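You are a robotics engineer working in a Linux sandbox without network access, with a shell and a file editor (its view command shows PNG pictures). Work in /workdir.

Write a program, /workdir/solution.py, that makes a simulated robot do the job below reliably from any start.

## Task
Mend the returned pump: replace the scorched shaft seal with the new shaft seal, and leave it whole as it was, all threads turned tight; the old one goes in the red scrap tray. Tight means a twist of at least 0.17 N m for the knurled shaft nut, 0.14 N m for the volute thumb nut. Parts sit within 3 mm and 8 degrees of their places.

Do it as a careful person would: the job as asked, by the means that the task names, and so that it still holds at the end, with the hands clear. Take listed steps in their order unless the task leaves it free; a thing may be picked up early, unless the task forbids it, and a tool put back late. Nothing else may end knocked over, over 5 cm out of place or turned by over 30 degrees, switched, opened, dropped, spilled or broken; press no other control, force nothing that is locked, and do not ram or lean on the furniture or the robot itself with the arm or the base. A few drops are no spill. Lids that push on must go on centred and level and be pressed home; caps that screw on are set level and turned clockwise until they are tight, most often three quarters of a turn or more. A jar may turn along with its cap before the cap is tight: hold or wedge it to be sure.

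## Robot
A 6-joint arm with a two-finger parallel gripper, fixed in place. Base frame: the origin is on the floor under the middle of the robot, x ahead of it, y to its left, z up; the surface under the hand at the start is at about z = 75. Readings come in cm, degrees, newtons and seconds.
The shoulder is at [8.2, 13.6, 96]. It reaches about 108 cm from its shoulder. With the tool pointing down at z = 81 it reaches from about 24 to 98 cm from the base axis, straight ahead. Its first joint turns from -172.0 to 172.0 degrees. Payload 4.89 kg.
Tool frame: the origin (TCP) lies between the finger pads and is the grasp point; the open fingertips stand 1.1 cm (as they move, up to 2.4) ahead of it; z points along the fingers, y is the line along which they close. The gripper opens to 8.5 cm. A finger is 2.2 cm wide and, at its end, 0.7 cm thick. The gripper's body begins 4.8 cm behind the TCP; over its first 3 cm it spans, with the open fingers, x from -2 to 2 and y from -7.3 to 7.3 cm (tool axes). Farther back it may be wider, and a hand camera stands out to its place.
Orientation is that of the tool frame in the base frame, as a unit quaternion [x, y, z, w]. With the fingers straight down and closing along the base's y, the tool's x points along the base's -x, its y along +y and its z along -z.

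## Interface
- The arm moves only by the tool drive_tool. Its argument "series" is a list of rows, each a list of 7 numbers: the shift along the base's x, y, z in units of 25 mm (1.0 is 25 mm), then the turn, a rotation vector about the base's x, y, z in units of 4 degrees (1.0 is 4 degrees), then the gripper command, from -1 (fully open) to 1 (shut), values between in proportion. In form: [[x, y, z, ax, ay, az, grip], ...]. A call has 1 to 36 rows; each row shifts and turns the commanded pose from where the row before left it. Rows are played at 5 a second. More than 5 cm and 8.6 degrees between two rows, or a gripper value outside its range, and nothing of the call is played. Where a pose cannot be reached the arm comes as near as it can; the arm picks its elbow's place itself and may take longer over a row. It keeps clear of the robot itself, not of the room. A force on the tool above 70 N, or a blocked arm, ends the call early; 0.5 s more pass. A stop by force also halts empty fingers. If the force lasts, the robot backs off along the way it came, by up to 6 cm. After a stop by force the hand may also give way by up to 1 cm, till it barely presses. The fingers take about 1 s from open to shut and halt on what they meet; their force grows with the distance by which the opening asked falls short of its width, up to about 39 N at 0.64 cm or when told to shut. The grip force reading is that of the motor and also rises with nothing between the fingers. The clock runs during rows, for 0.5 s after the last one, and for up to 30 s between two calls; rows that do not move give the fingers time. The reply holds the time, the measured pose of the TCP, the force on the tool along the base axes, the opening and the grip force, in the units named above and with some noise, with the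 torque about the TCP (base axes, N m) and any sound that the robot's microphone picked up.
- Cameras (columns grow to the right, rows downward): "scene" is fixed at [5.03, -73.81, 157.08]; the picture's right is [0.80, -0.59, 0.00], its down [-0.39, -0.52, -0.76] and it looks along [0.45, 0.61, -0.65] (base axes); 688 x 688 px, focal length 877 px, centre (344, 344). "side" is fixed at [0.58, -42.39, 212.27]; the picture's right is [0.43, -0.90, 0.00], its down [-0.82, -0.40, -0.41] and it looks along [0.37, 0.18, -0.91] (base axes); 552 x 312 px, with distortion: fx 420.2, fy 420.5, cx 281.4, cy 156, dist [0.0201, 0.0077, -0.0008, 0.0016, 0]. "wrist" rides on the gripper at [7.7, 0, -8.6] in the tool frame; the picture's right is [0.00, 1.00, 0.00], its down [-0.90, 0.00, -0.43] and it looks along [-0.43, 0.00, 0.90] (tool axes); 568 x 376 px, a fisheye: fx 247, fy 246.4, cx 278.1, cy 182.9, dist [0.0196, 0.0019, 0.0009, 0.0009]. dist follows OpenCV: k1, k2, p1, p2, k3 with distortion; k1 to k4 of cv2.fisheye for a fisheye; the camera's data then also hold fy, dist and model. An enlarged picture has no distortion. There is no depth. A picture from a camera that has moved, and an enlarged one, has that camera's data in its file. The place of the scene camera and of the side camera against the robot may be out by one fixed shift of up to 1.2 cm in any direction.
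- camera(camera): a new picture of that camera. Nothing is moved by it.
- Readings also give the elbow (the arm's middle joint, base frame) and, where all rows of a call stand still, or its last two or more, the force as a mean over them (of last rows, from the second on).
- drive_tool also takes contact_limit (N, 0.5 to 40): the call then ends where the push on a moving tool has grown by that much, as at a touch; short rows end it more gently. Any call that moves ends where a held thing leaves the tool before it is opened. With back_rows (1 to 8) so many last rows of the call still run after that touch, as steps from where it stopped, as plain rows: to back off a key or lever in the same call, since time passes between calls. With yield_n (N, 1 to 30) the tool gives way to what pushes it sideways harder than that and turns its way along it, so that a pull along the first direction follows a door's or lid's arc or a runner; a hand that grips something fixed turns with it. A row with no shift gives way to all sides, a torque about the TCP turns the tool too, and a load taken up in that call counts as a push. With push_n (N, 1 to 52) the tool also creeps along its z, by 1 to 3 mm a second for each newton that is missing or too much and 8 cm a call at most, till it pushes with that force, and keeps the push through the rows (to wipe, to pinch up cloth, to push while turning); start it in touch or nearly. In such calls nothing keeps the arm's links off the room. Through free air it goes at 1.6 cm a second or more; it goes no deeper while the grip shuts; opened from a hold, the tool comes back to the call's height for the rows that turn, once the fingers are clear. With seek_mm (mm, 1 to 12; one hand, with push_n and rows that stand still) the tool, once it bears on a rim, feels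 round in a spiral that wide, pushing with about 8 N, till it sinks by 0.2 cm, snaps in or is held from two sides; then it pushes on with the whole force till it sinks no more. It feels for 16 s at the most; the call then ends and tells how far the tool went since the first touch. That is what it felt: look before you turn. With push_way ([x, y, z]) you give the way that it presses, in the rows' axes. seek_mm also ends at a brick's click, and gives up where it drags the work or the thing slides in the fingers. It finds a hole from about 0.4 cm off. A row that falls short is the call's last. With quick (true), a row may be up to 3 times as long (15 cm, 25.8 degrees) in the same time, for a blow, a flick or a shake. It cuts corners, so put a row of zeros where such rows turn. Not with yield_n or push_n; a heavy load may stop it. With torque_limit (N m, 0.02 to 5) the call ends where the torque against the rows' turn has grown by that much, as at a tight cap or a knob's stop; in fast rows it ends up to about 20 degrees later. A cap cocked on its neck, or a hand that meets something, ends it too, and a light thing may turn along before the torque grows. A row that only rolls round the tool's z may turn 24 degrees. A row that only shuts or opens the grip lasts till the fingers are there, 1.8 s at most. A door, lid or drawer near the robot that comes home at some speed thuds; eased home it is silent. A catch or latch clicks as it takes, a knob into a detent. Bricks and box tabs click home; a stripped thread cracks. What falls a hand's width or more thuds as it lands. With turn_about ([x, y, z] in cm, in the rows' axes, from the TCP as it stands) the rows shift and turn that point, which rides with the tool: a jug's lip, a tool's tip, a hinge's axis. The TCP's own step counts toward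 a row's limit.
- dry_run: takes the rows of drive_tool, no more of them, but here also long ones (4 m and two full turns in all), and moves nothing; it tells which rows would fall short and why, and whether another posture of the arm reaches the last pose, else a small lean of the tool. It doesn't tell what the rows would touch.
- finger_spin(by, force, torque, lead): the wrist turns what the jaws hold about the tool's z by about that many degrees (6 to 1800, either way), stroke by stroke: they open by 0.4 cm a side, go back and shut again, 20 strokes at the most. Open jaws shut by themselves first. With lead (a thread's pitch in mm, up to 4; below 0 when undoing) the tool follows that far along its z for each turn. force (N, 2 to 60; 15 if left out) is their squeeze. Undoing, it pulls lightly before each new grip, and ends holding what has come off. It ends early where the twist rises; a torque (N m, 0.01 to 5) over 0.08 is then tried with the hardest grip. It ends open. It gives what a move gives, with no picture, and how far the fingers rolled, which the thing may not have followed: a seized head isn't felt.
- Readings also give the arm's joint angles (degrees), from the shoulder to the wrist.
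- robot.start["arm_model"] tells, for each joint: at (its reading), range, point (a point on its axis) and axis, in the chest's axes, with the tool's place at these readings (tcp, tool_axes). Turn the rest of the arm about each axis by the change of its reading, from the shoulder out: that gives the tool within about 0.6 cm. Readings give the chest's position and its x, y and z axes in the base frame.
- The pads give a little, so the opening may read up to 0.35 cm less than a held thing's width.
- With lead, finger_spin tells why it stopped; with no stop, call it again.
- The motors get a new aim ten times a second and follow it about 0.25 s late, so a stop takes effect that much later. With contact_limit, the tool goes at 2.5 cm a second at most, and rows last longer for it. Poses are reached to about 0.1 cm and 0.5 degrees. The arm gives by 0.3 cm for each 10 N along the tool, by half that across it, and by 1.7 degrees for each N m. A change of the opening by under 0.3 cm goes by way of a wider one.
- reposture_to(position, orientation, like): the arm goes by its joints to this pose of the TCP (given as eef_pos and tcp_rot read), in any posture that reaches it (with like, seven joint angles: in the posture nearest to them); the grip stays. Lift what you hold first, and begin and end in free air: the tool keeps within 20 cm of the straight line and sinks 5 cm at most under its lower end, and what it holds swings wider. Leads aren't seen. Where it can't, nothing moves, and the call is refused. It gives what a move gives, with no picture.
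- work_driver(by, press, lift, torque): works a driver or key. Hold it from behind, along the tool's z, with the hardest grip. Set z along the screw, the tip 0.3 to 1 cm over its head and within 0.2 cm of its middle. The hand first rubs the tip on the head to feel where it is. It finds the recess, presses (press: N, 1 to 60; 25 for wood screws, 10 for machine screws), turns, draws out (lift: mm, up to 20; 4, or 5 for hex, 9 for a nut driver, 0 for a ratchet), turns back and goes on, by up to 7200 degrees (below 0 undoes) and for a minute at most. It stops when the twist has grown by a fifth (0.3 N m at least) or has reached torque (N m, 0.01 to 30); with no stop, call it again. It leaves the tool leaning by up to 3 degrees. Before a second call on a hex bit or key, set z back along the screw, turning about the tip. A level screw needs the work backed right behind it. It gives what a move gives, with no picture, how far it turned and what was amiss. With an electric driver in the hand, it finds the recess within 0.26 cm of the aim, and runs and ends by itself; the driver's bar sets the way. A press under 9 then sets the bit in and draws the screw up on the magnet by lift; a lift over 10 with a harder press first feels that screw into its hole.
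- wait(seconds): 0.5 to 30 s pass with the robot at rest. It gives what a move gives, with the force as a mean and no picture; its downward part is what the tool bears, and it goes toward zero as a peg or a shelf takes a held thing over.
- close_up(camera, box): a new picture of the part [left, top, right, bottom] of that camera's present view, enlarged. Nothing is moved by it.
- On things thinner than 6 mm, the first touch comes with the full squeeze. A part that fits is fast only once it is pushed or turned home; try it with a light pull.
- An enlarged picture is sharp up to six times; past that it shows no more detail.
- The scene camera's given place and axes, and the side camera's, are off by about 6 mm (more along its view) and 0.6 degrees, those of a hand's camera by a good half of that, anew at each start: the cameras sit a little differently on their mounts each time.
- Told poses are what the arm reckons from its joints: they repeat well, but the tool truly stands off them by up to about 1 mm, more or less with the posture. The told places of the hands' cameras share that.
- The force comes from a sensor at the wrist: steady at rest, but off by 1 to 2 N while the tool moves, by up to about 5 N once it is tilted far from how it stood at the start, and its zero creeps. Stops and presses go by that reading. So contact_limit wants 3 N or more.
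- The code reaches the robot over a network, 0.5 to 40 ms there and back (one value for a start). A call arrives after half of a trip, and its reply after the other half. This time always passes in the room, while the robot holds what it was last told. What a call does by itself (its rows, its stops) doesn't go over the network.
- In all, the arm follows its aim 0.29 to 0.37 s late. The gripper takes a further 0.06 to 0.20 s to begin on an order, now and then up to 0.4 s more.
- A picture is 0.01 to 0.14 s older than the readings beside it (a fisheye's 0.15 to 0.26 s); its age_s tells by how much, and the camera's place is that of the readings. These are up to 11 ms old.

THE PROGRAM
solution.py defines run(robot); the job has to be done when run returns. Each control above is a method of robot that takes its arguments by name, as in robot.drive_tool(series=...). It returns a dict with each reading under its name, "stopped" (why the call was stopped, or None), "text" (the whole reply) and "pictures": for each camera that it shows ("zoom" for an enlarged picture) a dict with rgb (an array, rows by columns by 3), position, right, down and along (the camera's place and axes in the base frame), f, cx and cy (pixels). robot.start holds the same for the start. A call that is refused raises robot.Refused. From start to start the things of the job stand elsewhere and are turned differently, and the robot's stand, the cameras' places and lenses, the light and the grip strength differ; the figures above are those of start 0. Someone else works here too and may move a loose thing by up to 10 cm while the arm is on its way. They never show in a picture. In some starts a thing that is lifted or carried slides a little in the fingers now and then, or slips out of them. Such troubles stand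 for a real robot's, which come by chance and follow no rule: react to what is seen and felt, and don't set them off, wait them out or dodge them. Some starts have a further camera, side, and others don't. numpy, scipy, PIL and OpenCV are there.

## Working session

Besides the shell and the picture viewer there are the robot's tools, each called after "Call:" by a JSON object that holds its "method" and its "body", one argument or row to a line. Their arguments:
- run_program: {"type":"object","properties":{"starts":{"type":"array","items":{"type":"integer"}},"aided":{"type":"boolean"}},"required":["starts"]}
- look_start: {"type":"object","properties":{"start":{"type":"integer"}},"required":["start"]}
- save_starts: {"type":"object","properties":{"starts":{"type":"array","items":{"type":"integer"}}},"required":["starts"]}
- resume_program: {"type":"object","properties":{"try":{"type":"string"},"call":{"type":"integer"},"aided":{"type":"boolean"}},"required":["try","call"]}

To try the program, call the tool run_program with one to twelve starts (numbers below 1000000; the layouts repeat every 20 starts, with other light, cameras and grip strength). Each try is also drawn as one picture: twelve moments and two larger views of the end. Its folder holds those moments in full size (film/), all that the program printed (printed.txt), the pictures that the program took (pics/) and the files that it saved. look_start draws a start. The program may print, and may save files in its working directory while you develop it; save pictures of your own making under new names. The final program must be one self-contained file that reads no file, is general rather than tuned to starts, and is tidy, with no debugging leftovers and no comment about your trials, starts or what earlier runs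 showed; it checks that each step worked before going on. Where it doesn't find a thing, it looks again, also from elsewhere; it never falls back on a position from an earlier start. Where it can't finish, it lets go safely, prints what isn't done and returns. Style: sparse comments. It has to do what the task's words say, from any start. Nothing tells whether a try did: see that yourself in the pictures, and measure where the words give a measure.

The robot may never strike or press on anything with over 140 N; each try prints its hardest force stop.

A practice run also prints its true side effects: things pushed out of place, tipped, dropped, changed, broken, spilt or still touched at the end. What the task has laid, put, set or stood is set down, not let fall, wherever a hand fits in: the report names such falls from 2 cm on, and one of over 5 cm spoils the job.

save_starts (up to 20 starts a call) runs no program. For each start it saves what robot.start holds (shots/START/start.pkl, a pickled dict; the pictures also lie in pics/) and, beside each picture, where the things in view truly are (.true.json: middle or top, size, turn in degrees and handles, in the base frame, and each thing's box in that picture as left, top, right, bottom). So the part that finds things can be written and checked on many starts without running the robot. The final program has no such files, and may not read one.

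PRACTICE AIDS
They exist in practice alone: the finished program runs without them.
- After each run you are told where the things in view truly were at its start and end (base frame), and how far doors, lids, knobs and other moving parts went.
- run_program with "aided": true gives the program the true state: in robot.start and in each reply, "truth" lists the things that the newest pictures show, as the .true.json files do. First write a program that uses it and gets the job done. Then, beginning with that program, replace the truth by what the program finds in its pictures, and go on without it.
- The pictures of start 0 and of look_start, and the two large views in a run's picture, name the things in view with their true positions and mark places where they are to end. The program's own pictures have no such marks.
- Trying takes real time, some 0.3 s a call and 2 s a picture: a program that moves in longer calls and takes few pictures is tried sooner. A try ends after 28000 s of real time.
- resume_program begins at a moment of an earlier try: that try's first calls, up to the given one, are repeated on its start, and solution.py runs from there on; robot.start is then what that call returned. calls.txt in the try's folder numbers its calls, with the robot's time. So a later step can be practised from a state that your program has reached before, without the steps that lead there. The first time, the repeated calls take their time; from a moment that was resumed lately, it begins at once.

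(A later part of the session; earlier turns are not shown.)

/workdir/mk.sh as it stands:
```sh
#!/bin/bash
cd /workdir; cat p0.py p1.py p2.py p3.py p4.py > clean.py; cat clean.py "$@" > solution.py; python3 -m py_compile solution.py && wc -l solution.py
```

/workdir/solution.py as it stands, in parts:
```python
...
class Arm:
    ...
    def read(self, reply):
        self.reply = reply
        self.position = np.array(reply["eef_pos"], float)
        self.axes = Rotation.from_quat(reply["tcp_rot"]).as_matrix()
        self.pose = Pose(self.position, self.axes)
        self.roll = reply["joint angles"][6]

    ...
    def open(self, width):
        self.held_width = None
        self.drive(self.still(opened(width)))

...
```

```bash
cd /workdir && cat p3.py
```

```text
@dataclass(eq=False)
class Part:
    name: str
    kind: Kind
    berth: tuple = (0, 0, 0)  # where it is best parked, in the pump's frame
    fitted: bool = True
    post: np.ndarray = None
    pose: Pose = None  # known only while it lies loose
    last_seen: np.ndarray = field(default_factory=lambda: np.zeros(3))

    def middle(self, pose):
        return pose.carry(-self.kind.height / 2 * UP)

    def blocks(self, pose):
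        return [block(pose.compose(Pose(np.array(tube.offset), tube.axes)), (0, 0, (tube.top + tube.foot) / 2),
                      (0, 0, (tube.top - tube.foot) / 2), tube.radius + 0.1) for tube in self.kind.solids]


class Workplace:
    """What is known of the bench, and the looking that keeps it known."""

    def __init__(self, robot):
        self.arm = Arm(robot)
        self.thumb_nuts = [Part("left thumb nut", THUMB_NUT, (-4, 42, 0)),
                           Part("right thumb nut", THUMB_NUT, (4, 42, 0))]
        self.volute = Part("volute", VOLUTE, (-4, 30, 0))
        self.shaft_nut = Part("shaft nut", SHAFT_NUT, (-6, 18, 0))
        self.impeller = Part("impeller", IMPELLER, (-4, 12, 0))
        self.old_seal = Part("scorched seal", OLD_SEAL, (-4, -14, 0))
        self.new_seal = Part("new seal", NEW_SEAL, (0, 18, 0), fitted=False)
        self.parts = [*self.thumb_nuts, self.volute, self.shaft_nut, self.impeller, self.old_seal, self.new_seal]
        self.pump = self.tray = self.leaflet = None  # poses at bench height
        self.held = self.in_hand = None
        self.bare = []

    @property
    def bench(self):
        return self.pump.origin[2]

    @property
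    def yaw(self):
        """The working yaw: camera on the side of the outlet."""
        return bearing(self.pump.axes[:, 0]) + 180

    def seat(self, part, rise=0.0):
        return Pose(at_height(part.post, self.bench + part.kind.seat + rise), self.pump.axes)

    def plate(self):
        return block(self.pump, (0, 0, 0.5), (6.9, 7.4, 0.5))

    def in_tray(self, point, margin=0.0):
        return self.tray is not None and block(self.tray, (0, 0, 0), (5.9, 4.4, 20)).distance(point) < -margin

    def floor(self, point):
        """The point of the bench, the pump's plate or the tray that lies under a point."""
        on_plate = self.plate().distance(at_height(point, self.bench + 0.5)) < 0
        return at_height(point, self.bench + (1.0 if on_plate else 0.4 * self.in_tray(point)))

    def aloft(self, point):
        return point[2] > self.bench + 12

    def footing(self, part):
        """The point under a loose part on what it lies on, which may be the top of the pump."""
        foot = at_height(part.middle(part.pose), part.pose.carry(part.kind.points)[:, 2].min())
        return foot if self.aloft(foot) else self.floor(foot)

    def fixtures(self):
        blocks = [self.plate(), block(self.pump, (0, 0, 8), (0, 0, 8), 4.0),  # motor
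                  block(self.pump, (0, 0, 15.3), (0.9, 6.3, 0.7)),  # stud brackets
                  block(self.pump, (5.2, 0, 6.3), (1.1, 1.5, 6.3)),  # stand
                  block(self.pump, (-4.4, 0, 8.5), (0.9, 1.1, 1.3))]  # clamp
        blocks += [block(self.pump, (0, side, 18.7), (0, 0, 2.7), 0.45) for side in (-STUD, 0, STUD)]
        blocks += [block(self.pump, (*bolt, 1.2), (0, 0, 1.2), 0.9) for bolt in itertools.product((-6, 6), (-6.6, 6.6))]
        for side in (-1, 1) if self.tray else ():
            blocks += [block(self.tray, (6.2 * side, 0, 1.75), (0.35, 5, 1.75)),
                       block(self.tray, (0, 4.7 * side, 1.75), (6.5, 0.35, 1.75))]
        return blocks + [b for part in self.parts if part.fitted for b in part.blocks(self.seat(part))]

    def loose_parts(self, but):
        return [b for part in self.parts if part.pose and part is not but for b in part.blocks(part.pose)]

    def obstacles(self, but=None):
        blocks = self.fixtures() + self.loose_parts(but)
        if self.leaflet:
            slope = Pose(self.leaflet.origin, self.leaflet.axes @ turn([0, 27, 0]))
            blocks.append(block(slope, (0.9, 0, 15), (1, 21.3, 15)))
        return blocks

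    def carried_points(self):
        points = hand_points(round(self.arm.reply["grip_width"], 1))
        return np.vstack([points, self.in_hand.carry(self.held.kind.points)]) if self.held else points

    def allows(self, position, axes):
        """Whether the arm reaches the pose, clear of the bench and without leaning into its unknown back."""
        tip, wrist = (np.array([position, position - self.arm.neck * axes[:, 2]]) - self.pump.origin) @ self.pump.axes
        return (self.arm.reaches(position, axes) and wrist[0] < max(10, tip[0] + 3)
                and self.arm.links(position, axes)[:, 2].min() > self.bench + 9)

    def clearance(self, poses, points, blocks):
        hand = np.vstack([position + points @ axes.T for position, axes in poses])
        links = np.vstack([self.arm.links(*pose) for pose in poses])
        return min(min(b.distance(hand).min(), 2 * (b.distance(links).min() - 5.5)) for b in blocks)

    def route(self, position, axes):
        """Poses that lead to above a place, no higher than needed: what is carried low can't fall far."""
        arm, points = self.arm, self.carried_points()
        blocks = self.obstacles() + [block(self.pump, (0, 0, -5), (200, 200, 5))]
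        safe = self.bench + PUMP_TOP + 2 + max(-(points @ a[2]).min() for a in (arm.axes, axes))
        lowest = max(arm.position[2], position[2])
        for height in np.clip([lowest, lowest + 3.5, lowest + 9, safe], lowest, max(lowest, safe)):
            start, end = ((arm.within_reach(at_height(p, height), a), a)
                          for p, a in ((arm.position, arm.axes), (position, axes)))
            way = list(arm.between(start, end, 10 + int(apart(arm.position, position) / 4)))
            room = self.clearance(way, points, blocks)
            if room > 2:
                break
        for slope in (0.8, 1.3, 2.2) if self.held and apart(arm.position, position) > 8 else ():
            low = [(at_height(p, min(height, *(q[2] + 4 + slope * apart(p, q) for q in (arm.position, position)))), a)
                   for p, a in way]
            if self.clearance(low, points, blocks) > min(room, 2.5) - 0.05:
                return low
        return [start, end]

    def travel(self, position, axes):
        """Goes up, across and down, feeling its way where there is little room; tells whether it arrived."""
        arm, way, step = self.arm, self.route(position, axes), 3.3 if self.held else 4

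        def roomy(start, end, margin):
            return self.clearance(list(arm.between(start, end, 10)), self.carried_points(), self.obstacles()) > margin

        if way[0][0][2] > arm.position[2] + 7 and not roomy((arm.position + 6 * UP, arm.axes), way[0], 0.2):
            if arm.feel(way[0][0], limit=10, step=0.5):
                return False
        if roomy(way[-1], (position, axes), 1):
            arm.follow([*way, (position, axes)], step=step, rest=2)
        elif not arm.follow(way, step=step, rest=1):
            arm.feel(position, step=0.5)
            arm.drive(arm.still())
        return np.linalg.norm(arm.position - position) < 0.6

    def hover(self, point, height):
        """Takes the upright hand over a point, or as near to it as the arm reaches."""
        axes = tool(self.yaw)
        return self.travel(self.arm.within_reach(at_height(point, height), axes), axes)

    def go(self, position, axes):
        if not (self.travel(position, axes) or self.travel(position, axes)):
            raise Stuck("the hand can't get where it has to")

    def plan_of(self, kind, point, reach):
        return close_plan(self.arm.zoom(point, kind.size + reach + 0.5), kind, point, reach)

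    def find_pump(self):
        arm = self.arm
        region = np.array([20.0, 0.0, BENCH + THUMB_NUT.seat - 0.5])
        for view in self.wide_views():
            for guess in spot_pumps(view, region, 90)[:2]:
                above = at_height(guess.origin, BENCH + 40)
                axes = tool(bearing(above - arm.shoulder) + 180)
                if not arm.reaches(above, axes):
                    continue
                arm.follow([(at_height(above, max(arm.position[2], above[2])), axes), (above, axes)], rest=1)
                for pose in spot_pumps(arm.camera(), guess.origin, 25)[:2]:
                    self.pump = upright(at_height(pose.origin, BENCH), bearing(pose.axes[:, 0]))
                    if self.measure_pump():
                        return
        raise Stuck("the pump was not found")

    def wide_views(self):
        arm = self.arm
        for name, picture in arm.robot.start["pictures"].items():
            yield View(picture)
        yield View(arm.robot.camera(camera="scene")["pictures"]["scene"])
        for angle in (0, -35, -70, -105, -70, -35, 0, 35, 70, 105):
            arm.move(at_height(arm.shoulder + 48 * heading(angle), BENCH + 48), tool(angle + 180), rest=1)
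            yield arm.camera()

    def measure_pump(self):
        """Finds the studs and the hand camera's mounting error from several views of the thumb nuts."""
        arm, sightings = self.arm, []
        nuts = [self.pump.carry(np.array([0, side * STUD, THUMB_NUT.seat])) for side in (1, -1)]
        back = 180 if arm.roll_at(self.pump.origin, tool(self.yaw)) > 0 else -180
        stations = [(0, 38, 0), (0, 31, -back / 2), (STUD, 29, 0), (-STUD, 29, 0), (0, 31, back / 2),
                    (0, 31, back * 0.93)]
        for index, (side, height, yaw) in enumerate(stations):
            position, axes = self.pump.carry(np.array([0, side, height])), tool(self.yaw + yaw)
            if not arm.reaches(position, axes):
                continue
            arm.move(position, axes, rest=1)
            for k, nut in enumerate(nuts):
                plan = self.plan_of(THUMB_NUT, nut, 1.5)
                pose = match(plan, THUMB_NUT.tubes[:1], [upright(nut)], 1.5)[0]
                pose = refine(plan, THUMB_NUT.tubes[:1], pose, [0.3, 0.3, 0.3, 0, 0, 0])
                if pose.fit > 0.36 and coloured_like(plan, THUMB_NUT, pose):
                    sightings.append((plan.view.picture, k, plan.view.project(pose.origin)))
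            if len(sightings) < index + 1:
                return False

        arm.correction, nuts = calibrate(sightings, nuts, 2.0)
        self.place_pump(nuts)
        cap = self.pump.origin + (PUMP_TOP + fingertip(0)) * UP
        arm.grip = 1.0
        arm.move(cap + 3 * UP, tool(self.yaw), rest=2)
        arm.move(cap + 1.2 * UP, step=0.3, contact_limit=5)
        if not arm.move(cap - 1.5 * UP, step=0.1, contact_limit=3):
            raise Stuck("the top of the pump was not felt")
        error = arm.position[2] - cap[2]
        arm.move(cap + 4 * UP)
        arm.correction, nuts = calibrate(sightings, [nut + error * UP for nut in nuts], 0.01)
        self.place_pump(nuts)
        return True

    def place_pump(self, nuts):
        self.pump = upright((nuts[0] + nuts[1]) / 2 - THUMB_NUT.seat * UP, bearing(nuts[0] - nuts[1]) - 90)
        for part in self.parts:
            part.post, part.last_seen = self.pump.origin, self.pump.carry(np.array(part.berth))
        self.thumb_nuts[0].post, self.thumb_nuts[1].post = nuts

    def lookouts(self, near):
        places = [self.pump.carry(np.array([back, side, 38.0])) for back, side in
                  ((0, 0), (0, 20), (0, -18), (16, 4), (-8, 8), (16, -14), (12, 24), (0, 42), (0, -38), (-4, 64))]
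        for place in sorted(places, key=lambda p: apart(p, near)):
            place = self.arm.within_reach(place, tool(self.yaw))
            if self.arm.reaches(place, tool(self.yaw)) and self.travel(place, tool(self.yaw)):
                yield self.arm.camera()

    def survey(self):
        self.arm.open(8.5)
        for view in self.lookouts(self.pump.carry(np.array([0, 5.0, 0]))):
            plan = Plan(view, self.pump.origin, 60, 0.25)
            bare = bare_bench(plan).astype(np.uint8)
            self.bare.append((plan, cv2.distanceTransform(bare, cv2.DIST_L2, 5) * plan.step))
            self.leaflet = self.leaflet or spot_leaflet(view, self.pump.origin, self.pump.axes[:, 0])
            self.tray = self.tray or spot_tray(view, self.pump.origin)
            if self.tray and len(self.bare) >= (2 if self.leaflet else 4):
                return
        raise Stuck("the scrap tray was not found")

    def find_tray(self):
        for view in itertools.chain([self.arm.camera()], self.lookouts(self.tray.origin)):
            if tray := spot_tray(view, self.pump.origin):
                self.tray = tray
                return
        raise Stuck("the scrap tray was not found")

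    def hidden(self, part, pose, spread=0.0):
        """Whether something known stands between the hand's camera and the middle of a part, or points round it."""
        rays = np.linspace(part.middle(pose) + spread * circle(6), self.arm.pose.carry(self.arm.mount.origin), 200)
        return any(b.distance(rays).min() < 0 for b in self.fixtures() + self.loose_parts(part))

    def examine(self, part, spot, reach=1.5):
        """The pose of the part if it lies near a spot."""
        kind = part.kind
        view = self.arm.zoom(spot + 0.7 * kind.height * UP, kind.size + reach + 0.5)
        floors = {spot[2]} if self.aloft(spot) else {self.floor(spot + step)[2] for step in 1.2 * circle(6)}
        hints = [part.pose] if part.pose else []
        found = [(pose, z) for z in floors for pose in likely_poses(view, kind, at_height(spot, z), reach, hints=hints)
                 if not self.hidden(part, pose)]
        if not found:
            return None
        pose, z = max(found, key=lambda f: f[0].support + (self.floor(part.middle(f[0]))[2] == f[1]))
        for rival in {other.kind for other in self.parts if other.pose} - {kind}:
            if rival.golden == kind.golden and max(rival.size, kind.size) < 2:
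                others = likely_poses(view, rival, at_height(part.middle(pose), z), 0.6)
                if others and others[0].support > pose.support:
                    return None
        return pose

    def candidates(self, part, view):
        """Spots of the bench that look like the part in a wide view, likeliest first."""
        kind = part.kind
        plan = Plan(view, at_height(view.eye, self.bench + kind.height * 0.6), 45, 0.15)
        ray = (plan.points - view.eye) @ self.arm.axes
        usable = plan.seen & (ray[..., 0] > -0.56 * ray[..., 2]) & bench_area(plan)
        for known in self.obstacles(part):
            if known.top() > self.bench + 1.5 or known.radius:
                usable &= ~known.shadow(plan)
        odd = ~(bare_bench(plan) | reddish(plan) | self.plate().shadow(plan))
        if kind.golden:
            odd = 0.4 * odd + 0.6 * golden(plan)
        elif kind is VOLUTE:
            odd = odd * dark(plan) + 2.0 * golden(plan)
        else:
            odd = 0.5 * odd + 0.5 * np.clip((plan.rgb.min(-1) - 90.0) / 70, 0, 1)
        cue = (odd * usable).astype(np.float32)
        scale = min(kind.size, 4.5) / plan.step
        score = cv2.GaussianBlur(cue, (0, 0), 0.55 * scale) - cv2.GaussianBlur(cue, (0, 0), 1.3 * scale)
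        peaks = (score == cv2.dilate(score, np.ones((int(2 * scale),) * 2, np.uint8))) & (score > 0.1)
        spots = plan.points[peaks]
        return spots[np.argsort(apart(spots, part.last_seen) / 250 - score[peaks])]

    def search_bench(self, part, views):
        for view in views:
            for spot in self.candidates(part, view)[:4]:
                yield self.examine(part, self.floor(spot), 1.0 + 0.45 * part.kind.size)

    def search_pump(self, part):
        """On top of the pump the height is unknown, so a pose has to hold in two views."""
        kind, views, found = part.kind, [], []
        for yaw in (0, 110, -110):
            above, axes = self.pump.origin + (PUMP_TOP + 7 + kind.size) * UP, tool(self.yaw + yaw)
            if self.arm.reaches(above, axes) and self.travel(above, axes):
                views.append(self.arm.zoom(self.pump.origin + 19 * UP, 7.5 + kind.size / 2))
        for view in views:
            poses = []
            for level in (20, PUMP_TOP) if self.volute.fitted else (16, 18.5):
                poses += likely_poses(view, kind, self.pump.origin + level * UP, 5.5 - kind.size / 2, 2.5)[:2]
            for nut in self.thumb_nuts if kind is VOLUTE else ():
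                poses += hanging_poses(view, at_height(nut.post, self.bench), bearing(nut.post - self.pump.origin))[:1]
            found += [triangulate(kind, pose, view, other) for pose in poses for other in views if other is not view]
        taken = [other.middle(self.seat(other)) for other in self.parts if other.fitted]
        found = [pose for pose in found if pose.fit > 0.33 and self.aloft(pose.origin)
                 and all(np.linalg.norm(part.middle(pose) - middle) > 1 for middle in taken)]
        yield max(found, key=lambda pose: pose.support, default=None)

    def locate(self, part):
        if part.pose:
            part.last_seen = self.footing(part)
            self.hover(part.last_seen, max(self.bench + PUMP_TOP + 5, part.pose.origin[2] + 9))
            part.pose = self.examine(part, part.last_seen)
        views = self.lookouts(part.last_seen)
        first = itertools.islice(views, 2 if apart(part.last_seen, self.pump.origin) < 12 else 5)
        finds = itertools.chain(self.search_bench(part, first), self.search_pump(part), self.search_bench(part, views))
        for pose in filter(None, finds) if not part.pose else ():
            part.pose = max(part.pose or pose, pose, key=lambda p: p.fit + 0.1 * self.aloft(p.origin))
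            if pose.fit > 0.47 or self.aloft(pose.origin):
                break
        if not part.pose:
            raise Stuck(f"the {part.name} was not found")

    def on_post(self, part):
        """The pose of the part if it sits on its stud or on the shaft."""
        kind = part.kind
        self.arm.open(kind.opening)
        for yaw in (0, 40):
            self.go(self.seat(part, 5.5).origin + max(kind.lift - 3.5, 0) * (kind is not VOLUTE) * UP,
                    tool(self.yaw + yaw))
            plan = self.plan_of(kind, self.seat(part).origin, 0.8)
            guesses = [self.seat(part, rise) for rise in np.arange(-0.1, kind.lift - 0.5, 0.1)]
            poses = [refine(plan, kind.tubes, pose, [0.004, 0.004, 0.3, 0, 0, 1.0 * (kind is VOLUTE)])
                     for pose in match(plan, kind.tubes, guesses, 1.5 * plan.step)[:2]]
            pose = max(poses, key=lambda p: p.fit)
            part.fitted = pose.fit > 0.28 and coloured_like(plan, kind, pose)
            if part.fitted:
                return pose
        return None

    def held_pose(self):
        return self.arm.pose.compose(self.in_hand)

    def look_in_hand(self, resting=False):
        """Measures how the part sits between the fingers; one that has moved has most likely sunk or swung."""
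        arm, kind, expected = self.arm, self.held.kind, self.held_pose()
        plan = self.plan_of(kind, expected.origin, 0.8)
        yaw = 2.0 * (kind is VOLUTE or 10 < lean(expected.axes) < 170)
        pose = refine(plan, kind.tubes, match(plan, kind.tubes, [expected], 0.8)[0], [0.3, 0.3, 0, 0, 0, yaw])
        if not resting and (apart(pose.origin, expected.origin) > 0.06 or pose.fit < 0.8 * self.in_hand.fit):
            guesses = [expected.moved(np.r_[0, 0, -drop, tilt * arm.axes[:, 1]])
                       for drop in np.arange(0, 0.9, 0.12) for tilt in range(-24, 25, 6)]
            poses = [refine(plan, kind.tubes, guess, [0.02, 0.02, 0.3, *(2 * np.abs(arm.axes[:2, 1])), yaw])
                     for guess in match(plan, kind.tubes, guesses, 0.07)[:3]]
            best = max(poses, key=lambda p: p.fit)
            pose = best if best.fit > 0.85 * pose.fit else pose
        if pose.fit > 0.25:
            self.in_hand = pose.relative_to(arm.pose)
```

```bash
cd /workdir && cat p4.py
```

```text
class Mechanic(Workplace):
    def room_for(self, part, grip):
        place = part.pose.compose(grip.tool)
        position, axes = place.origin, place.axes
        hover = position - part.kind.standoff * axes[:, 2]
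        if not (self.allows(position, axes) and self.allows(hover, axes)):
            return -np.inf
        way = [position, (position + hover) / 2, *(hover + rise * UP for rise in range(0, 21, 4))]
        blocks = [b for b in self.obstacles(part) if b.top() > self.footing(part)[2] + 0.3]
        return self.clearance([(p, axes) for p in way], hand_points(grip.width + PLAY), blocks)

    def choose_grip(self, part, tried):
        """The first grip with enough room round the hand, or else the least cramped."""
        best, most = None, -0.9
        for bias in (0, 0.6, -0.6):
            for grip in grips(part.kind, part.pose, self.footing(part)[2], self.yaw, bias):
                if all(np.abs(part.pose.axes @ grip.tool.axes - axes).max() > 0.2 for axes in tried):
                    room = self.room_for(part, grip)
                    if room > 0.5:
                        return grip
                    if room > most + 0.05:
                        best, most = grip, room
        if best is None:
            raise Stuck(f"the {part.name} lies where the hand can't get at it")
        return best

    def close_on(self, part, pose, width):
        arm = self.arm
        arm.drive(arm.still(1.0, 2))
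        if not -0.5 < arm.reply["grip_width"] - width < 0.3:
            arm.open(width + PLAY)
            return False
        part.pose, part.fitted = None, False
        self.held, arm.held_width = part, arm.reply["grip_width"]
        self.in_hand = pose.relative_to(arm.pose)
        self.look_in_hand(resting=True)
        return True

    def let_go(self):
        arm, part, self.held = self.arm, self.held, None
        if part:
            part.last_seen = arm.position
            arm.open(min(max(part.kind.opening, arm.reply["grip_width"] + PLAY), 8.5))
        arm.move(arm.position - (part.kind.standoff if part else 4.4) * arm.axes[:, 2], step=2, rest=1)

    def stayed(self, part):
        """Takes a closer look at a loose part and tells whether it lies as was thought."""
        before, part.last_seen = part.pose, self.footing(part)
        if self.aloft(part.last_seen) or self.hidden(part, before, 0.8):
            return True
        now = part.pose = self.examine(part, part.last_seen)
        if not now or now.axes[:, 2] @ before.axes[:, 2] < 0.985:
            return False
        if part.kind is not VOLUTE:
            now.axes = turn(np.degrees(np.cross(before.axes[:, 2], now.axes[:, 2]))) @ before.axes
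        return apart(now.origin, before.origin) < 0.6 and now.axes[:, 0] @ before.axes[:, 0] > 0.98

    def pick(self, part):
        """Takes hold of a loose part and gives the grip used."""
        arm, tried = self.arm, []
        for _ in range(8):
            if not part.pose:
                self.locate(part)
            grip = self.choose_grip(part, tried)
            place = part.pose.compose(grip.tool)
            arm.open(grip.width + PLAY)
            if not self.travel(place.carry(-part.kind.standoff * UP), place.axes):
                tried.append(place.axes)
            elif self.stayed(part):
                place = part.pose.compose(grip.tool)
                arm.move(place.carry((1.4 - part.kind.standoff) * UP), place.axes)
                if not arm.feel(place.carry(-0.7 * UP), step=0.5):
                    arm.settle(place.carry(-0.7 * UP), place.axes)
                    arm.feel(place.origin)
                if np.linalg.norm(arm.position - place.origin) > 0.35:
                    tried.append(place.axes)
                elif self.close_on(part, part.pose, grip.width):
                    if lean(place.axes) < 170 and not self.aloft(place.origin):
                        arm.move(place.carry(-part.kind.standoff * UP) + 0.5 * UP, step=0.5, contact_limit=15)
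                    return grip
                arm.move(place.carry(-part.kind.standoff * UP), step=2, rest=1)
                self.locate(part)
        raise Stuck(f"the {part.name} could not be picked up")

    def fetch(self, part):
        """Ends holding the part fit for work, after standing it up if it has tumbled."""
        self.locate(part)
        awkward = []
        for _ in range(8):
            grip = self.pick(part)
            if grip.gain == 2:
                return
            if grip.gain == 0:
                awkward.append(part.last_seen)
            self.park(grip.release, awkward)
        raise Stuck(f"the {part.name} could not be stood upright")

    def resting_place(self, spot, axes):
        """The TCP at which the held part, or else a fingertip, is down at the spot."""
        part = (self.in_hand.carry(self.held.kind.points) @ axes[2]).min()
        hand = (hand_points(round(self.arm.held_width, 1)) @ axes[2]).min() - 0.1
        return at_height(spot - axes @ self.held.middle(self.in_hand), self.floor(spot)[2] - min(part, hand))

    def level_axes(self):
        """Tool axes that hold the part upright, and the volute turned as it sits on the pump."""
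        axes = tool(self.yaw)
        if self.held.kind is VOLUTE:
            axes = tool(2 * self.yaw - 180 - bearing(axes @ self.in_hand.axes[:, 0]))
        swing = np.degrees(np.cross(axes @ self.in_hand.axes[:, 2], UP))
        return turn(swing) @ axes if 2.5 < np.linalg.norm(swing) < 35 else axes

    def yaws_of(self, axes):
        """The axes turned all the way round, those nearest to the present ones first."""
        turned = [turn(yaw * UP) @ axes for yaw in range(0, 360, 15)]
        return sorted(turned, key=lambda a: -a[:, 1] @ self.arm.axes[:, 1])

    def free_spot(self, release, avoid):
        """A bare spot for the held part, with room to take it again, and the tool axes."""
        part, kind = self.held, self.held.kind
        points, blocks = self.carried_points(), self.obstacles()
        choices = [self.level_axes()] if release is None else self.yaws_of(release)

        def laid(spot, axes):
            return replace(part, pose=Pose(self.resting_place(spot, axes), axes).compose(self.in_hand))

        spots = [self.pump.carry(np.array([back, side, 0.0])) for back in range(-8, 9, 2) for side in range(-44, 57, 2)]
        spots.sort(key=lambda spot: apart(spot, self.pump.carry(np.array(part.berth))))
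        pose = laid(spots[0], choices[0]).pose
        sequels = [] if lean(pose.axes) < kind.rights + 5 else list(itertools.islice(
            (grip for grip in grips(kind, pose, self.floor(spots[0])[2], self.yaw) if grip.gain), 12))
        others = [(other.middle(other.pose), other.kind.size + 4.5) for other in self.parts if other.pose]
        others += [(spot, 4.5) for spot in avoid] + [(self.tray.origin, 11)]
        for spot in spots:
            margin = max(around(margins, plan.pixel(spot), 0) for plan, margins in self.bare)
            if margin < kind.size + 3 or any(apart(spot, other) < kind.size + gap for other, gap in others):
                continue
            for axes in choices:
                position = self.resting_place(spot, axes)
                way = [position + rise * UP for rise in (0, 5, 11)] + [position - kind.standoff * axes[:, 2]]
                again = spot + (kind.height + kind.over - 0.5) * UP, tool(self.yaw)
                if not all(self.allows(*pose) for pose in ((position, axes), (way[-1], axes), again)):
                    continue
                if self.clearance([(p, axes) for p in way], points, blocks) > 2.5:
                    if not sequels or any(self.room_for(laid(spot, axes), grip) > 1.5 for grip in sequels):
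                        return spot, axes
        raise Stuck(f"there is no free spot for the {part.name}")

    def set_down(self, spot, axes):
        """Lowers the held part until it is felt to stand; tells whether it did."""
        arm, part, tilted = self.arm, self.held, lean(axes) < 165
        if not self.travel(self.resting_place(spot, axes) + 1.5 * UP, axes):
            return False
        if not tilted:
            self.look_in_hand()
        position = self.resting_place(spot, axes)
        arm.feel(position - 0.8 * UP, limit=4, step=0.25)
        if arm.position[2] > position[2] + 0.7:
            arm.move(position + 4 * UP)
            return False
        part.pose = self.held_pose()
        self.let_go()
        spot = self.footing(part)
        if tilted:
            self.hover(spot, self.bench + part.kind.size + 9)
        part.last_seen, part.pose = spot, self.examine(part, spot, 1.5 + tilted * part.kind.size / 3)
        return True

    def park(self, release=None, avoid=()):
        for _ in range(4):
            spot, axes = self.free_spot(release, avoid)
            if self.set_down(spot, axes):
                return
            avoid = [*avoid, spot]
        raise Stuck(f"the {self.held.name} could not be set down")

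    def reach_for(self, part, rise):
        """Lowers the open jaws around a part on its post."""
        arm, kind = self.arm, part.kind
        position, axes = self.seat(part, rise + kind.over).origin, tool(self.yaw)
        arm.open(kind.opening)
        self.go(position + (2.5 + kind.lift / 3) * UP, axes)
        arm.feel(position + 0.6 * UP, step=0.5)
        arm.settle(position + 0.6 * UP, axes)
        arm.feel(position)

    def regrip(self, part, rise, roll):
        """Opens, turns the wrist to a roll and grips the nut again; gives the twist read while open."""
        arm, position = self.arm, self.seat(part, rise + part.kind.over).origin
        arm.open(part.kind.opening)
        arm.drive(arm.rolling(arm.roll - roll, arm.grip))
        if np.linalg.norm(arm.position - position) > 0.06 or arm.axes[2, 2] > -0.99995:
            arm.move(position, tool(bearing(arm.axes[:, 0])))
        zero = arm.reply["torque"][2]
        arm.drive(arm.still(1.0))
        return zero

    def unscrew(self, part, rise):
        arm, kind = self.arm, part.kind
        for _ in range(16):
            self.regrip(part, rise, STROKE)
            arm.drive(arm.rolling(2 * STROKE, 1.0))
            rise = min(rise + kind.pitch * STROKE / 180, 6.2 * kind.pitch)
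            if rise > 5.4 * kind.pitch:
                if not arm.move(arm.position + 0.6 * UP, step=0.2, contact_limit=5):
                    return
        raise Stuck(f"the {part.name} doesn't come undone")

    def take_off(self, part, pose):
        arm, kind = self.arm, part.kind
        rise = pose.origin[2] - self.seat(part).origin[2]
        rise *= rise > 0.35
        pose = self.seat(part, rise)
        self.reach_for(part, rise)
        if kind.pitch:
            self.unscrew(part, rise)
            pose = upright(arm.position - kind.over * UP)
        if not self.close_on(part, pose, kind.width):
            self.let_go()
            return
        clear = at_height(arm.position, self.seat(part, kind.lift + kind.over + 0.5).origin[2])
        if arm.move(clear, step=0.5, contact_limit=15) and arm.move(clear, step=0.3, contact_limit=20):
            self.let_go()

    def obtain(self, part):
        for _ in range(3):
            pose = None if part.pose or self.held else self.on_post(part)
            if pose:
                self.take_off(part, pose)
            elif not self.held:
                self.fetch(part)
            if self.held:
                return
        raise Stuck(f"the {part.name} doesn't come off")

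    def held_rise(self):
        return self.held_pose().origin[2] - self.seat(self.held).origin[2]

    def insert(self, part):
        """Lowers the held part over its post; tells whether it went down."""
        arm, kind = self.arm, part.kind
        allowed = 1.05 if kind.pitch else 0.25

        def pose_at(rise):
            axes = self.level_axes()
            return self.seat(part, rise).origin - axes @ self.in_hand.origin, axes

        self.go(*pose_at(kind.lift + 0.5))
        self.look_in_hand()
        arm.move(*pose_at(kind.lift))
        arm.settle(*pose_at(kind.lift))
        for _ in range(3):
            arm.feel(at_height(arm.position, pose_at(-0.5)[0][2]))
            if self.held_rise() < allowed:
                return True
            arm.drive(arm.still(count=3), push_n=5, seek_mm=3)
            if self.held_rise() < allowed:
                return True
        arm.move(at_height(arm.position, pose_at(kind.lift + 0.5)[0][2]), step=0.5, contact_limit=15)
        return False

    def run_down(self, part):
        """Screws the held nut on, but stops short of its seat."""
        arm, rise, left = self.arm, self.held_rise(), 5.3 * 360
        while True:
            stroke = min(STROKE - arm.roll, left)
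            left -= stroke
            if arm.drive(arm.rolling(-stroke, 1.0), torque_limit=0.12) or left <= 0:
                return
            rise = max(rise - part.kind.pitch * stroke / 360, 0)
            self.regrip(part, rise, -STROKE)

    def tighten(self, part):
        """Turns a nut by up to a third of a turn, reading the twist at rest; tells whether it is tight."""
        arm, tight = self.arm, False
        self.reach_for(part, 0)
        zero, twists = self.regrip(part, 0, -60), [0.0]
        while not tight and len(twists) < 40 and arm.roll < 60:
            arm.drive(arm.rolling(-12 if max(twists[-3:]) < 0.1 else -4, 1.0) + arm.still(count=2))
            twists.append(arm.reply["torque"][2] - zero)
            surplus = np.array(twists) - part.kind.tight
            tight = np.sum(surplus > 0.09) >= 2 or np.sum(surplus > 0.04) >= 9
        arm.open(part.kind.opening)
        self.let_go()
        return tight

    def sits(self, part, slack):
        pose = self.on_post(part)
        return pose is not None and pose.origin[2] < self.seat(part, slack).origin[2]

    def try_to_remove(self, part):
        self.obtain(part)
        self.park()
        return part.pose is not None

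    def try_to_scrap(self, part):
        arm = self.arm
        self.obtain(part)
        spot, points, blocks = self.tray.origin, self.carried_points(), self.obstacles()
        outward = unit(np.cross(spot - arm.shoulder, UP))
        choices = [turn(tilt * outward) @ axes for tilt in (0, 12, 24) for axes in self.yaws_of(arm.axes)]
        choices = [axes for axes in choices if arm.reaches(self.resting_place(spot, axes) + 4 * UP, axes)]
        if not choices:
            raise Stuck("the scrap tray is out of reach")
        axes = max(choices, key=lambda a: min(self.clearance([(self.resting_place(spot, a), a)], points, blocks), 1.2))
        self.travel(arm.within_reach(self.resting_place(spot, axes) + 9 * UP, axes), axes)
        self.find_tray()
        if apart(self.tray.origin, spot) > 1.5 or not self.set_down(spot, axes):
            return False
        self.hover(spot, self.bench + PUMP_TOP + 5)
        self.find_tray()
        self.locate(part)
        return self.in_tray(part.middle(part.pose), 0.5)

    def try_to_fit(self, part):
        self.obtain(part)
        if not self.insert(part):
            self.park()
            return False
        if part.kind.pitch:
            self.run_down(part)
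        self.let_go()
        part.fitted = True
        return self.sits(part, 0.45)

    def try_to_tighten(self, *nuts):
        """Works the nuts in turn: one thumb nut tightened alone would cock the volute."""
        streak, needed = 0, 2 * len(nuts) - 1
        for nut in nuts * 8:
            streak = streak + 1 if self.tighten(nut) else 0
            if streak == needed:
                break
        amiss = [nut for nut in nuts if not self.sits(nut, 0.3)]
        for nut in amiss:
            self.persist(self.try_to_fit, nut)
        return streak == needed and not amiss

    def persist(self, action, *parts):
        for _ in range(8):
            try:
                if action(*parts):
                    return
            except Dropped:
                self.let_go()
                self.arm.robot.wait(seconds=2)
        raise Stuck(f"the {parts[0].name} didn't end as it should")

    def prepare(self):
        self.arm.swing_clear()
        self.find_pump()
        self.survey()
        self.locate(self.new_seal)

    def steps(self):
        def each(wording, action, *parts):
            return [(wording.format(part.name), action, part) for part in parts]

        return [*each("take off the {}", self.try_to_remove, *self.thumb_nuts, self.volute, self.shaft_nut,
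                      self.impeller),
                *each("put the {} in the scrap tray", self.try_to_scrap, self.old_seal),
                *each("fit the {}", self.try_to_fit, self.new_seal, self.impeller, self.shaft_nut),
                *each("tighten the {}", self.try_to_tighten, self.shaft_nut),
                *each("fit the {}", self.try_to_fit, self.volute, *self.thumb_nuts),
                ("tighten the thumb nuts", self.try_to_tighten, *self.thumb_nuts)]

    def withdraw(self):
        arm = self.arm
        if self.held:
            try:
                self.park()
            except (Stuck, Dropped, arm.robot.Refused):
                pass
            self.let_go()
        arm.open(max(arm.reply["grip_width"], 4.5))
        arm.move(at_height(arm.position, max(arm.position[2], BENCH + 36)))


def run(robot):
    mechanic = Mechanic(robot)
    steps = mechanic.steps()
    try:
        mechanic.prepare()
        while steps:
            mechanic.persist(*steps[0][1:])
            steps.pop(0)
        print("Done: the pump has its new seal and all three nuts are tight.")
    except (Stuck, robot.Refused) as reason:
        print(f"Stopped: {reason}. Not done: {'; '.join(step[0] for step in steps)}.")
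    mechanic.withdraw()
```

```bash
cd /workdir && ./mk.sh && awk 'length > 120 {print FILENAME": "FNR": "length}' solution.py; python3 -m pyflakes solution.py 2>&1 | head; python3 - <<'E'
import ast,re
src=open('solution.py').read()
t=ast.parse(src)
names=set()
for n in ast.walk(t):
    if isinstance(n,(ast.FunctionDef,ast.ClassDef)): names.add(n.name)
for n in t.body:
    if isinstance(n,ast.Assign):
        for x in n.targets:
            for y in ast.walk(x):
                if isinstance(y,ast.Name): names.add(y.id)
    if isinstance(n,(ast.Import,ast.ImportFrom)):
        for a in n.names: names.add(a.asname or a.name)
for n in ast.walk(t):
    if isinstance(n,ast.Attribute) and isinstance(n.ctx,ast.Store): names.add(n.attr)
for n in sorted(names):
    if len(re.findall(r'\b'+n+r'\b',src))<2: print('unused',n)
# unused locals / args
for f in ast.walk(t):
    if isinstance(f,ast.FunctionDef):
        st={x.id for x in ast.walk(f) if isinstance(x,ast.Name) and isinstance(x.ctx,ast.Store)}|{a.arg for a in f.args.args}
        ld={x.id for x in ast.walk(f) if isinstance(x,ast.Name) and isinstance(x.ctx,ast.Load)}
        u=st-ld-{'_','self'}
        if u: print(f.name,u)
print([l for l in src.splitlines() if 'print(' in l or 'open(' in l and 'arm.open' not in l])
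E
grep -n "#" solution.py
```

```text
1570 solution.py
python3.13: No module named pyflakes
unused __post_init__
unused run
wide_views {'name'}
['    def open(self, width):', '        print("Done: the pump has its new seal and all three nuts are tight.")', '        print(f"Stopped: {reason}. Not done: {\'; \'.join(step[0] for step in steps)}.")']
13:BENCH = 75.0  # first guess of its height
14:STUD = 5.4  # from the shaft to either stud
16:STROKE = 165  # wrist roll used, either way
17:SWIVEL = 105  # beyond this the first joint brings the arm up to the robot's body
18:SPAN = 79  # nearly the full stretch of upper arm and forearm
19:PLAY = 1.2  # how much wider than a part the jaws open
50:    bands: list  # places to grip, the usual one first: level, width, depth on the pads
51:    seat: float  # its top above the bench when fitted
52:    lift: float  # from its seat to clear of its post
53:    rights: float  # lean from which it drops upright by itself
54:    bulk: tuple = ()  # further tubes that have no edges to be seen
90:VOLUTE_RESTS = [(180, 0), (145, 180), (90, 0)] + [  # lean, and turn about its own axis, when tumbled
219:    fit: float = 0.0  # share of the outline found in a picture
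220:    support: float = 0.0  # grows with the length of outline found, falls with that missed
740:    return [((-1.1, inner, tip - 4), (1.1, outer + 0.8, tip)),  # finger
741:            ((-1.7, 0.7 * inner, -5), (1.7, outer + 3.2, tip - 3.9)),  # knuckle
742:            ((-2, 0, -10.5), (2, min(outer + 5, 7.3), -4.8)),  # palm and links
743:            ((-3.8, 0, -20), (3.8, 3.8, -10.4)),  # flange
744:            ((3, 0, -12.8), (9.7, 1.5, -8.6)),  # camera
745:            ((-5.4, 0, -12.3), (-2, 1.7, -8.6))]  # box opposite the camera
757:    tool: Pose  # in the part's frame
759:    gain: int  # 0 only moves the part, 1 turns it toward upright, 2 is fit for work
760:    release: np.ndarray  # tool axes, up to a yaw, in which to put the part down
820:    berth: tuple = (0, 0, 0)  # where it is best parked, in the pump's frame
823:    pose: Pose = None  # known only while it lies loose
847:        self.pump = self.tray = self.leaflet = None  # poses at bench height
883:        blocks = [self.plate(), block(self.pump, (0, 0, 8), (0, 0, 8), 4.0),  # motor
884:                  block(self.pump, (0, 0, 15.3), (0.9, 6.3, 0.7)),  # stud brackets
885:                  block(self.pump, (5.2, 0, 6.3), (1.1, 1.5, 6.3)),  # stand
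886:                  block(self.pump, (-4.4, 0, 8.5), (0.9, 1.1, 1.3))]  # clamp
```

```bash
cd /workdir && python3 - <<'E'
p='p3.py'; s=open(p).read()
a='''        for name, picture in arm.robot.start["pictures"].items():
'''
b='''        for picture in arm.robot.start["pictures"].values():
'''
assert s.count(a)==1
open(p,'w').write(s.replace(a,b))
E
./mk.sh && mkdir -p bak2 && cp p?.py solution.py bak2/ && md5sum solution.py && tail -20 solution.py; cat rec.sh lg.sh
```

```text
1570 solution.py
c3728e52b953ecdff83338e75f98eef6  solution.py
                self.park()
            except (Stuck, Dropped, arm.robot.Refused):
                pass
            self.let_go()
        arm.open(max(arm.reply["grip_width"], 4.5))
        arm.move(at_height(arm.position, max(arm.position[2], BENCH + 36)))


def run(robot):
    mechanic = Mechanic(robot)
    steps = mechanic.steps()
    try:
        mechanic.prepare()
        while steps:
            mechanic.persist(*steps[0][1:])
            steps.pop(0)
        print("Done: the pump has its new seal and all three nuts are tight.")
    except (Stuck, robot.Refused) as reason:
        print(f"Stopped: {reason}. Not done: {'; '.join(step[0] for step in steps)}.")
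    mechanic.withdraw()
#!/bin/bash
# recovery-focused log
grep "!!\|choose_grip\|stayed\|locate\|RAISED\|tighten \[\|END\|set_down.*False\|insert.*False\|try_to.*False" $1/log.txt | sed 's/  */ /g' | cut -c1-${2:-190}
#!/bin/bash
# condensed log of a run
grep -v "best_pose\| examine \| locate \|choose_grip\|close_on\| pick \| fetch \|free_spot\| take_off \| unscrew \|set_down\|look_in_hand\|try_to.*True\|run_down" $1/log.txt | sed 's/z=\[ *-\?0\. *-\?0\. *1\. *\]//; s/  */ /g' | cut -c1-${2:-170}
```

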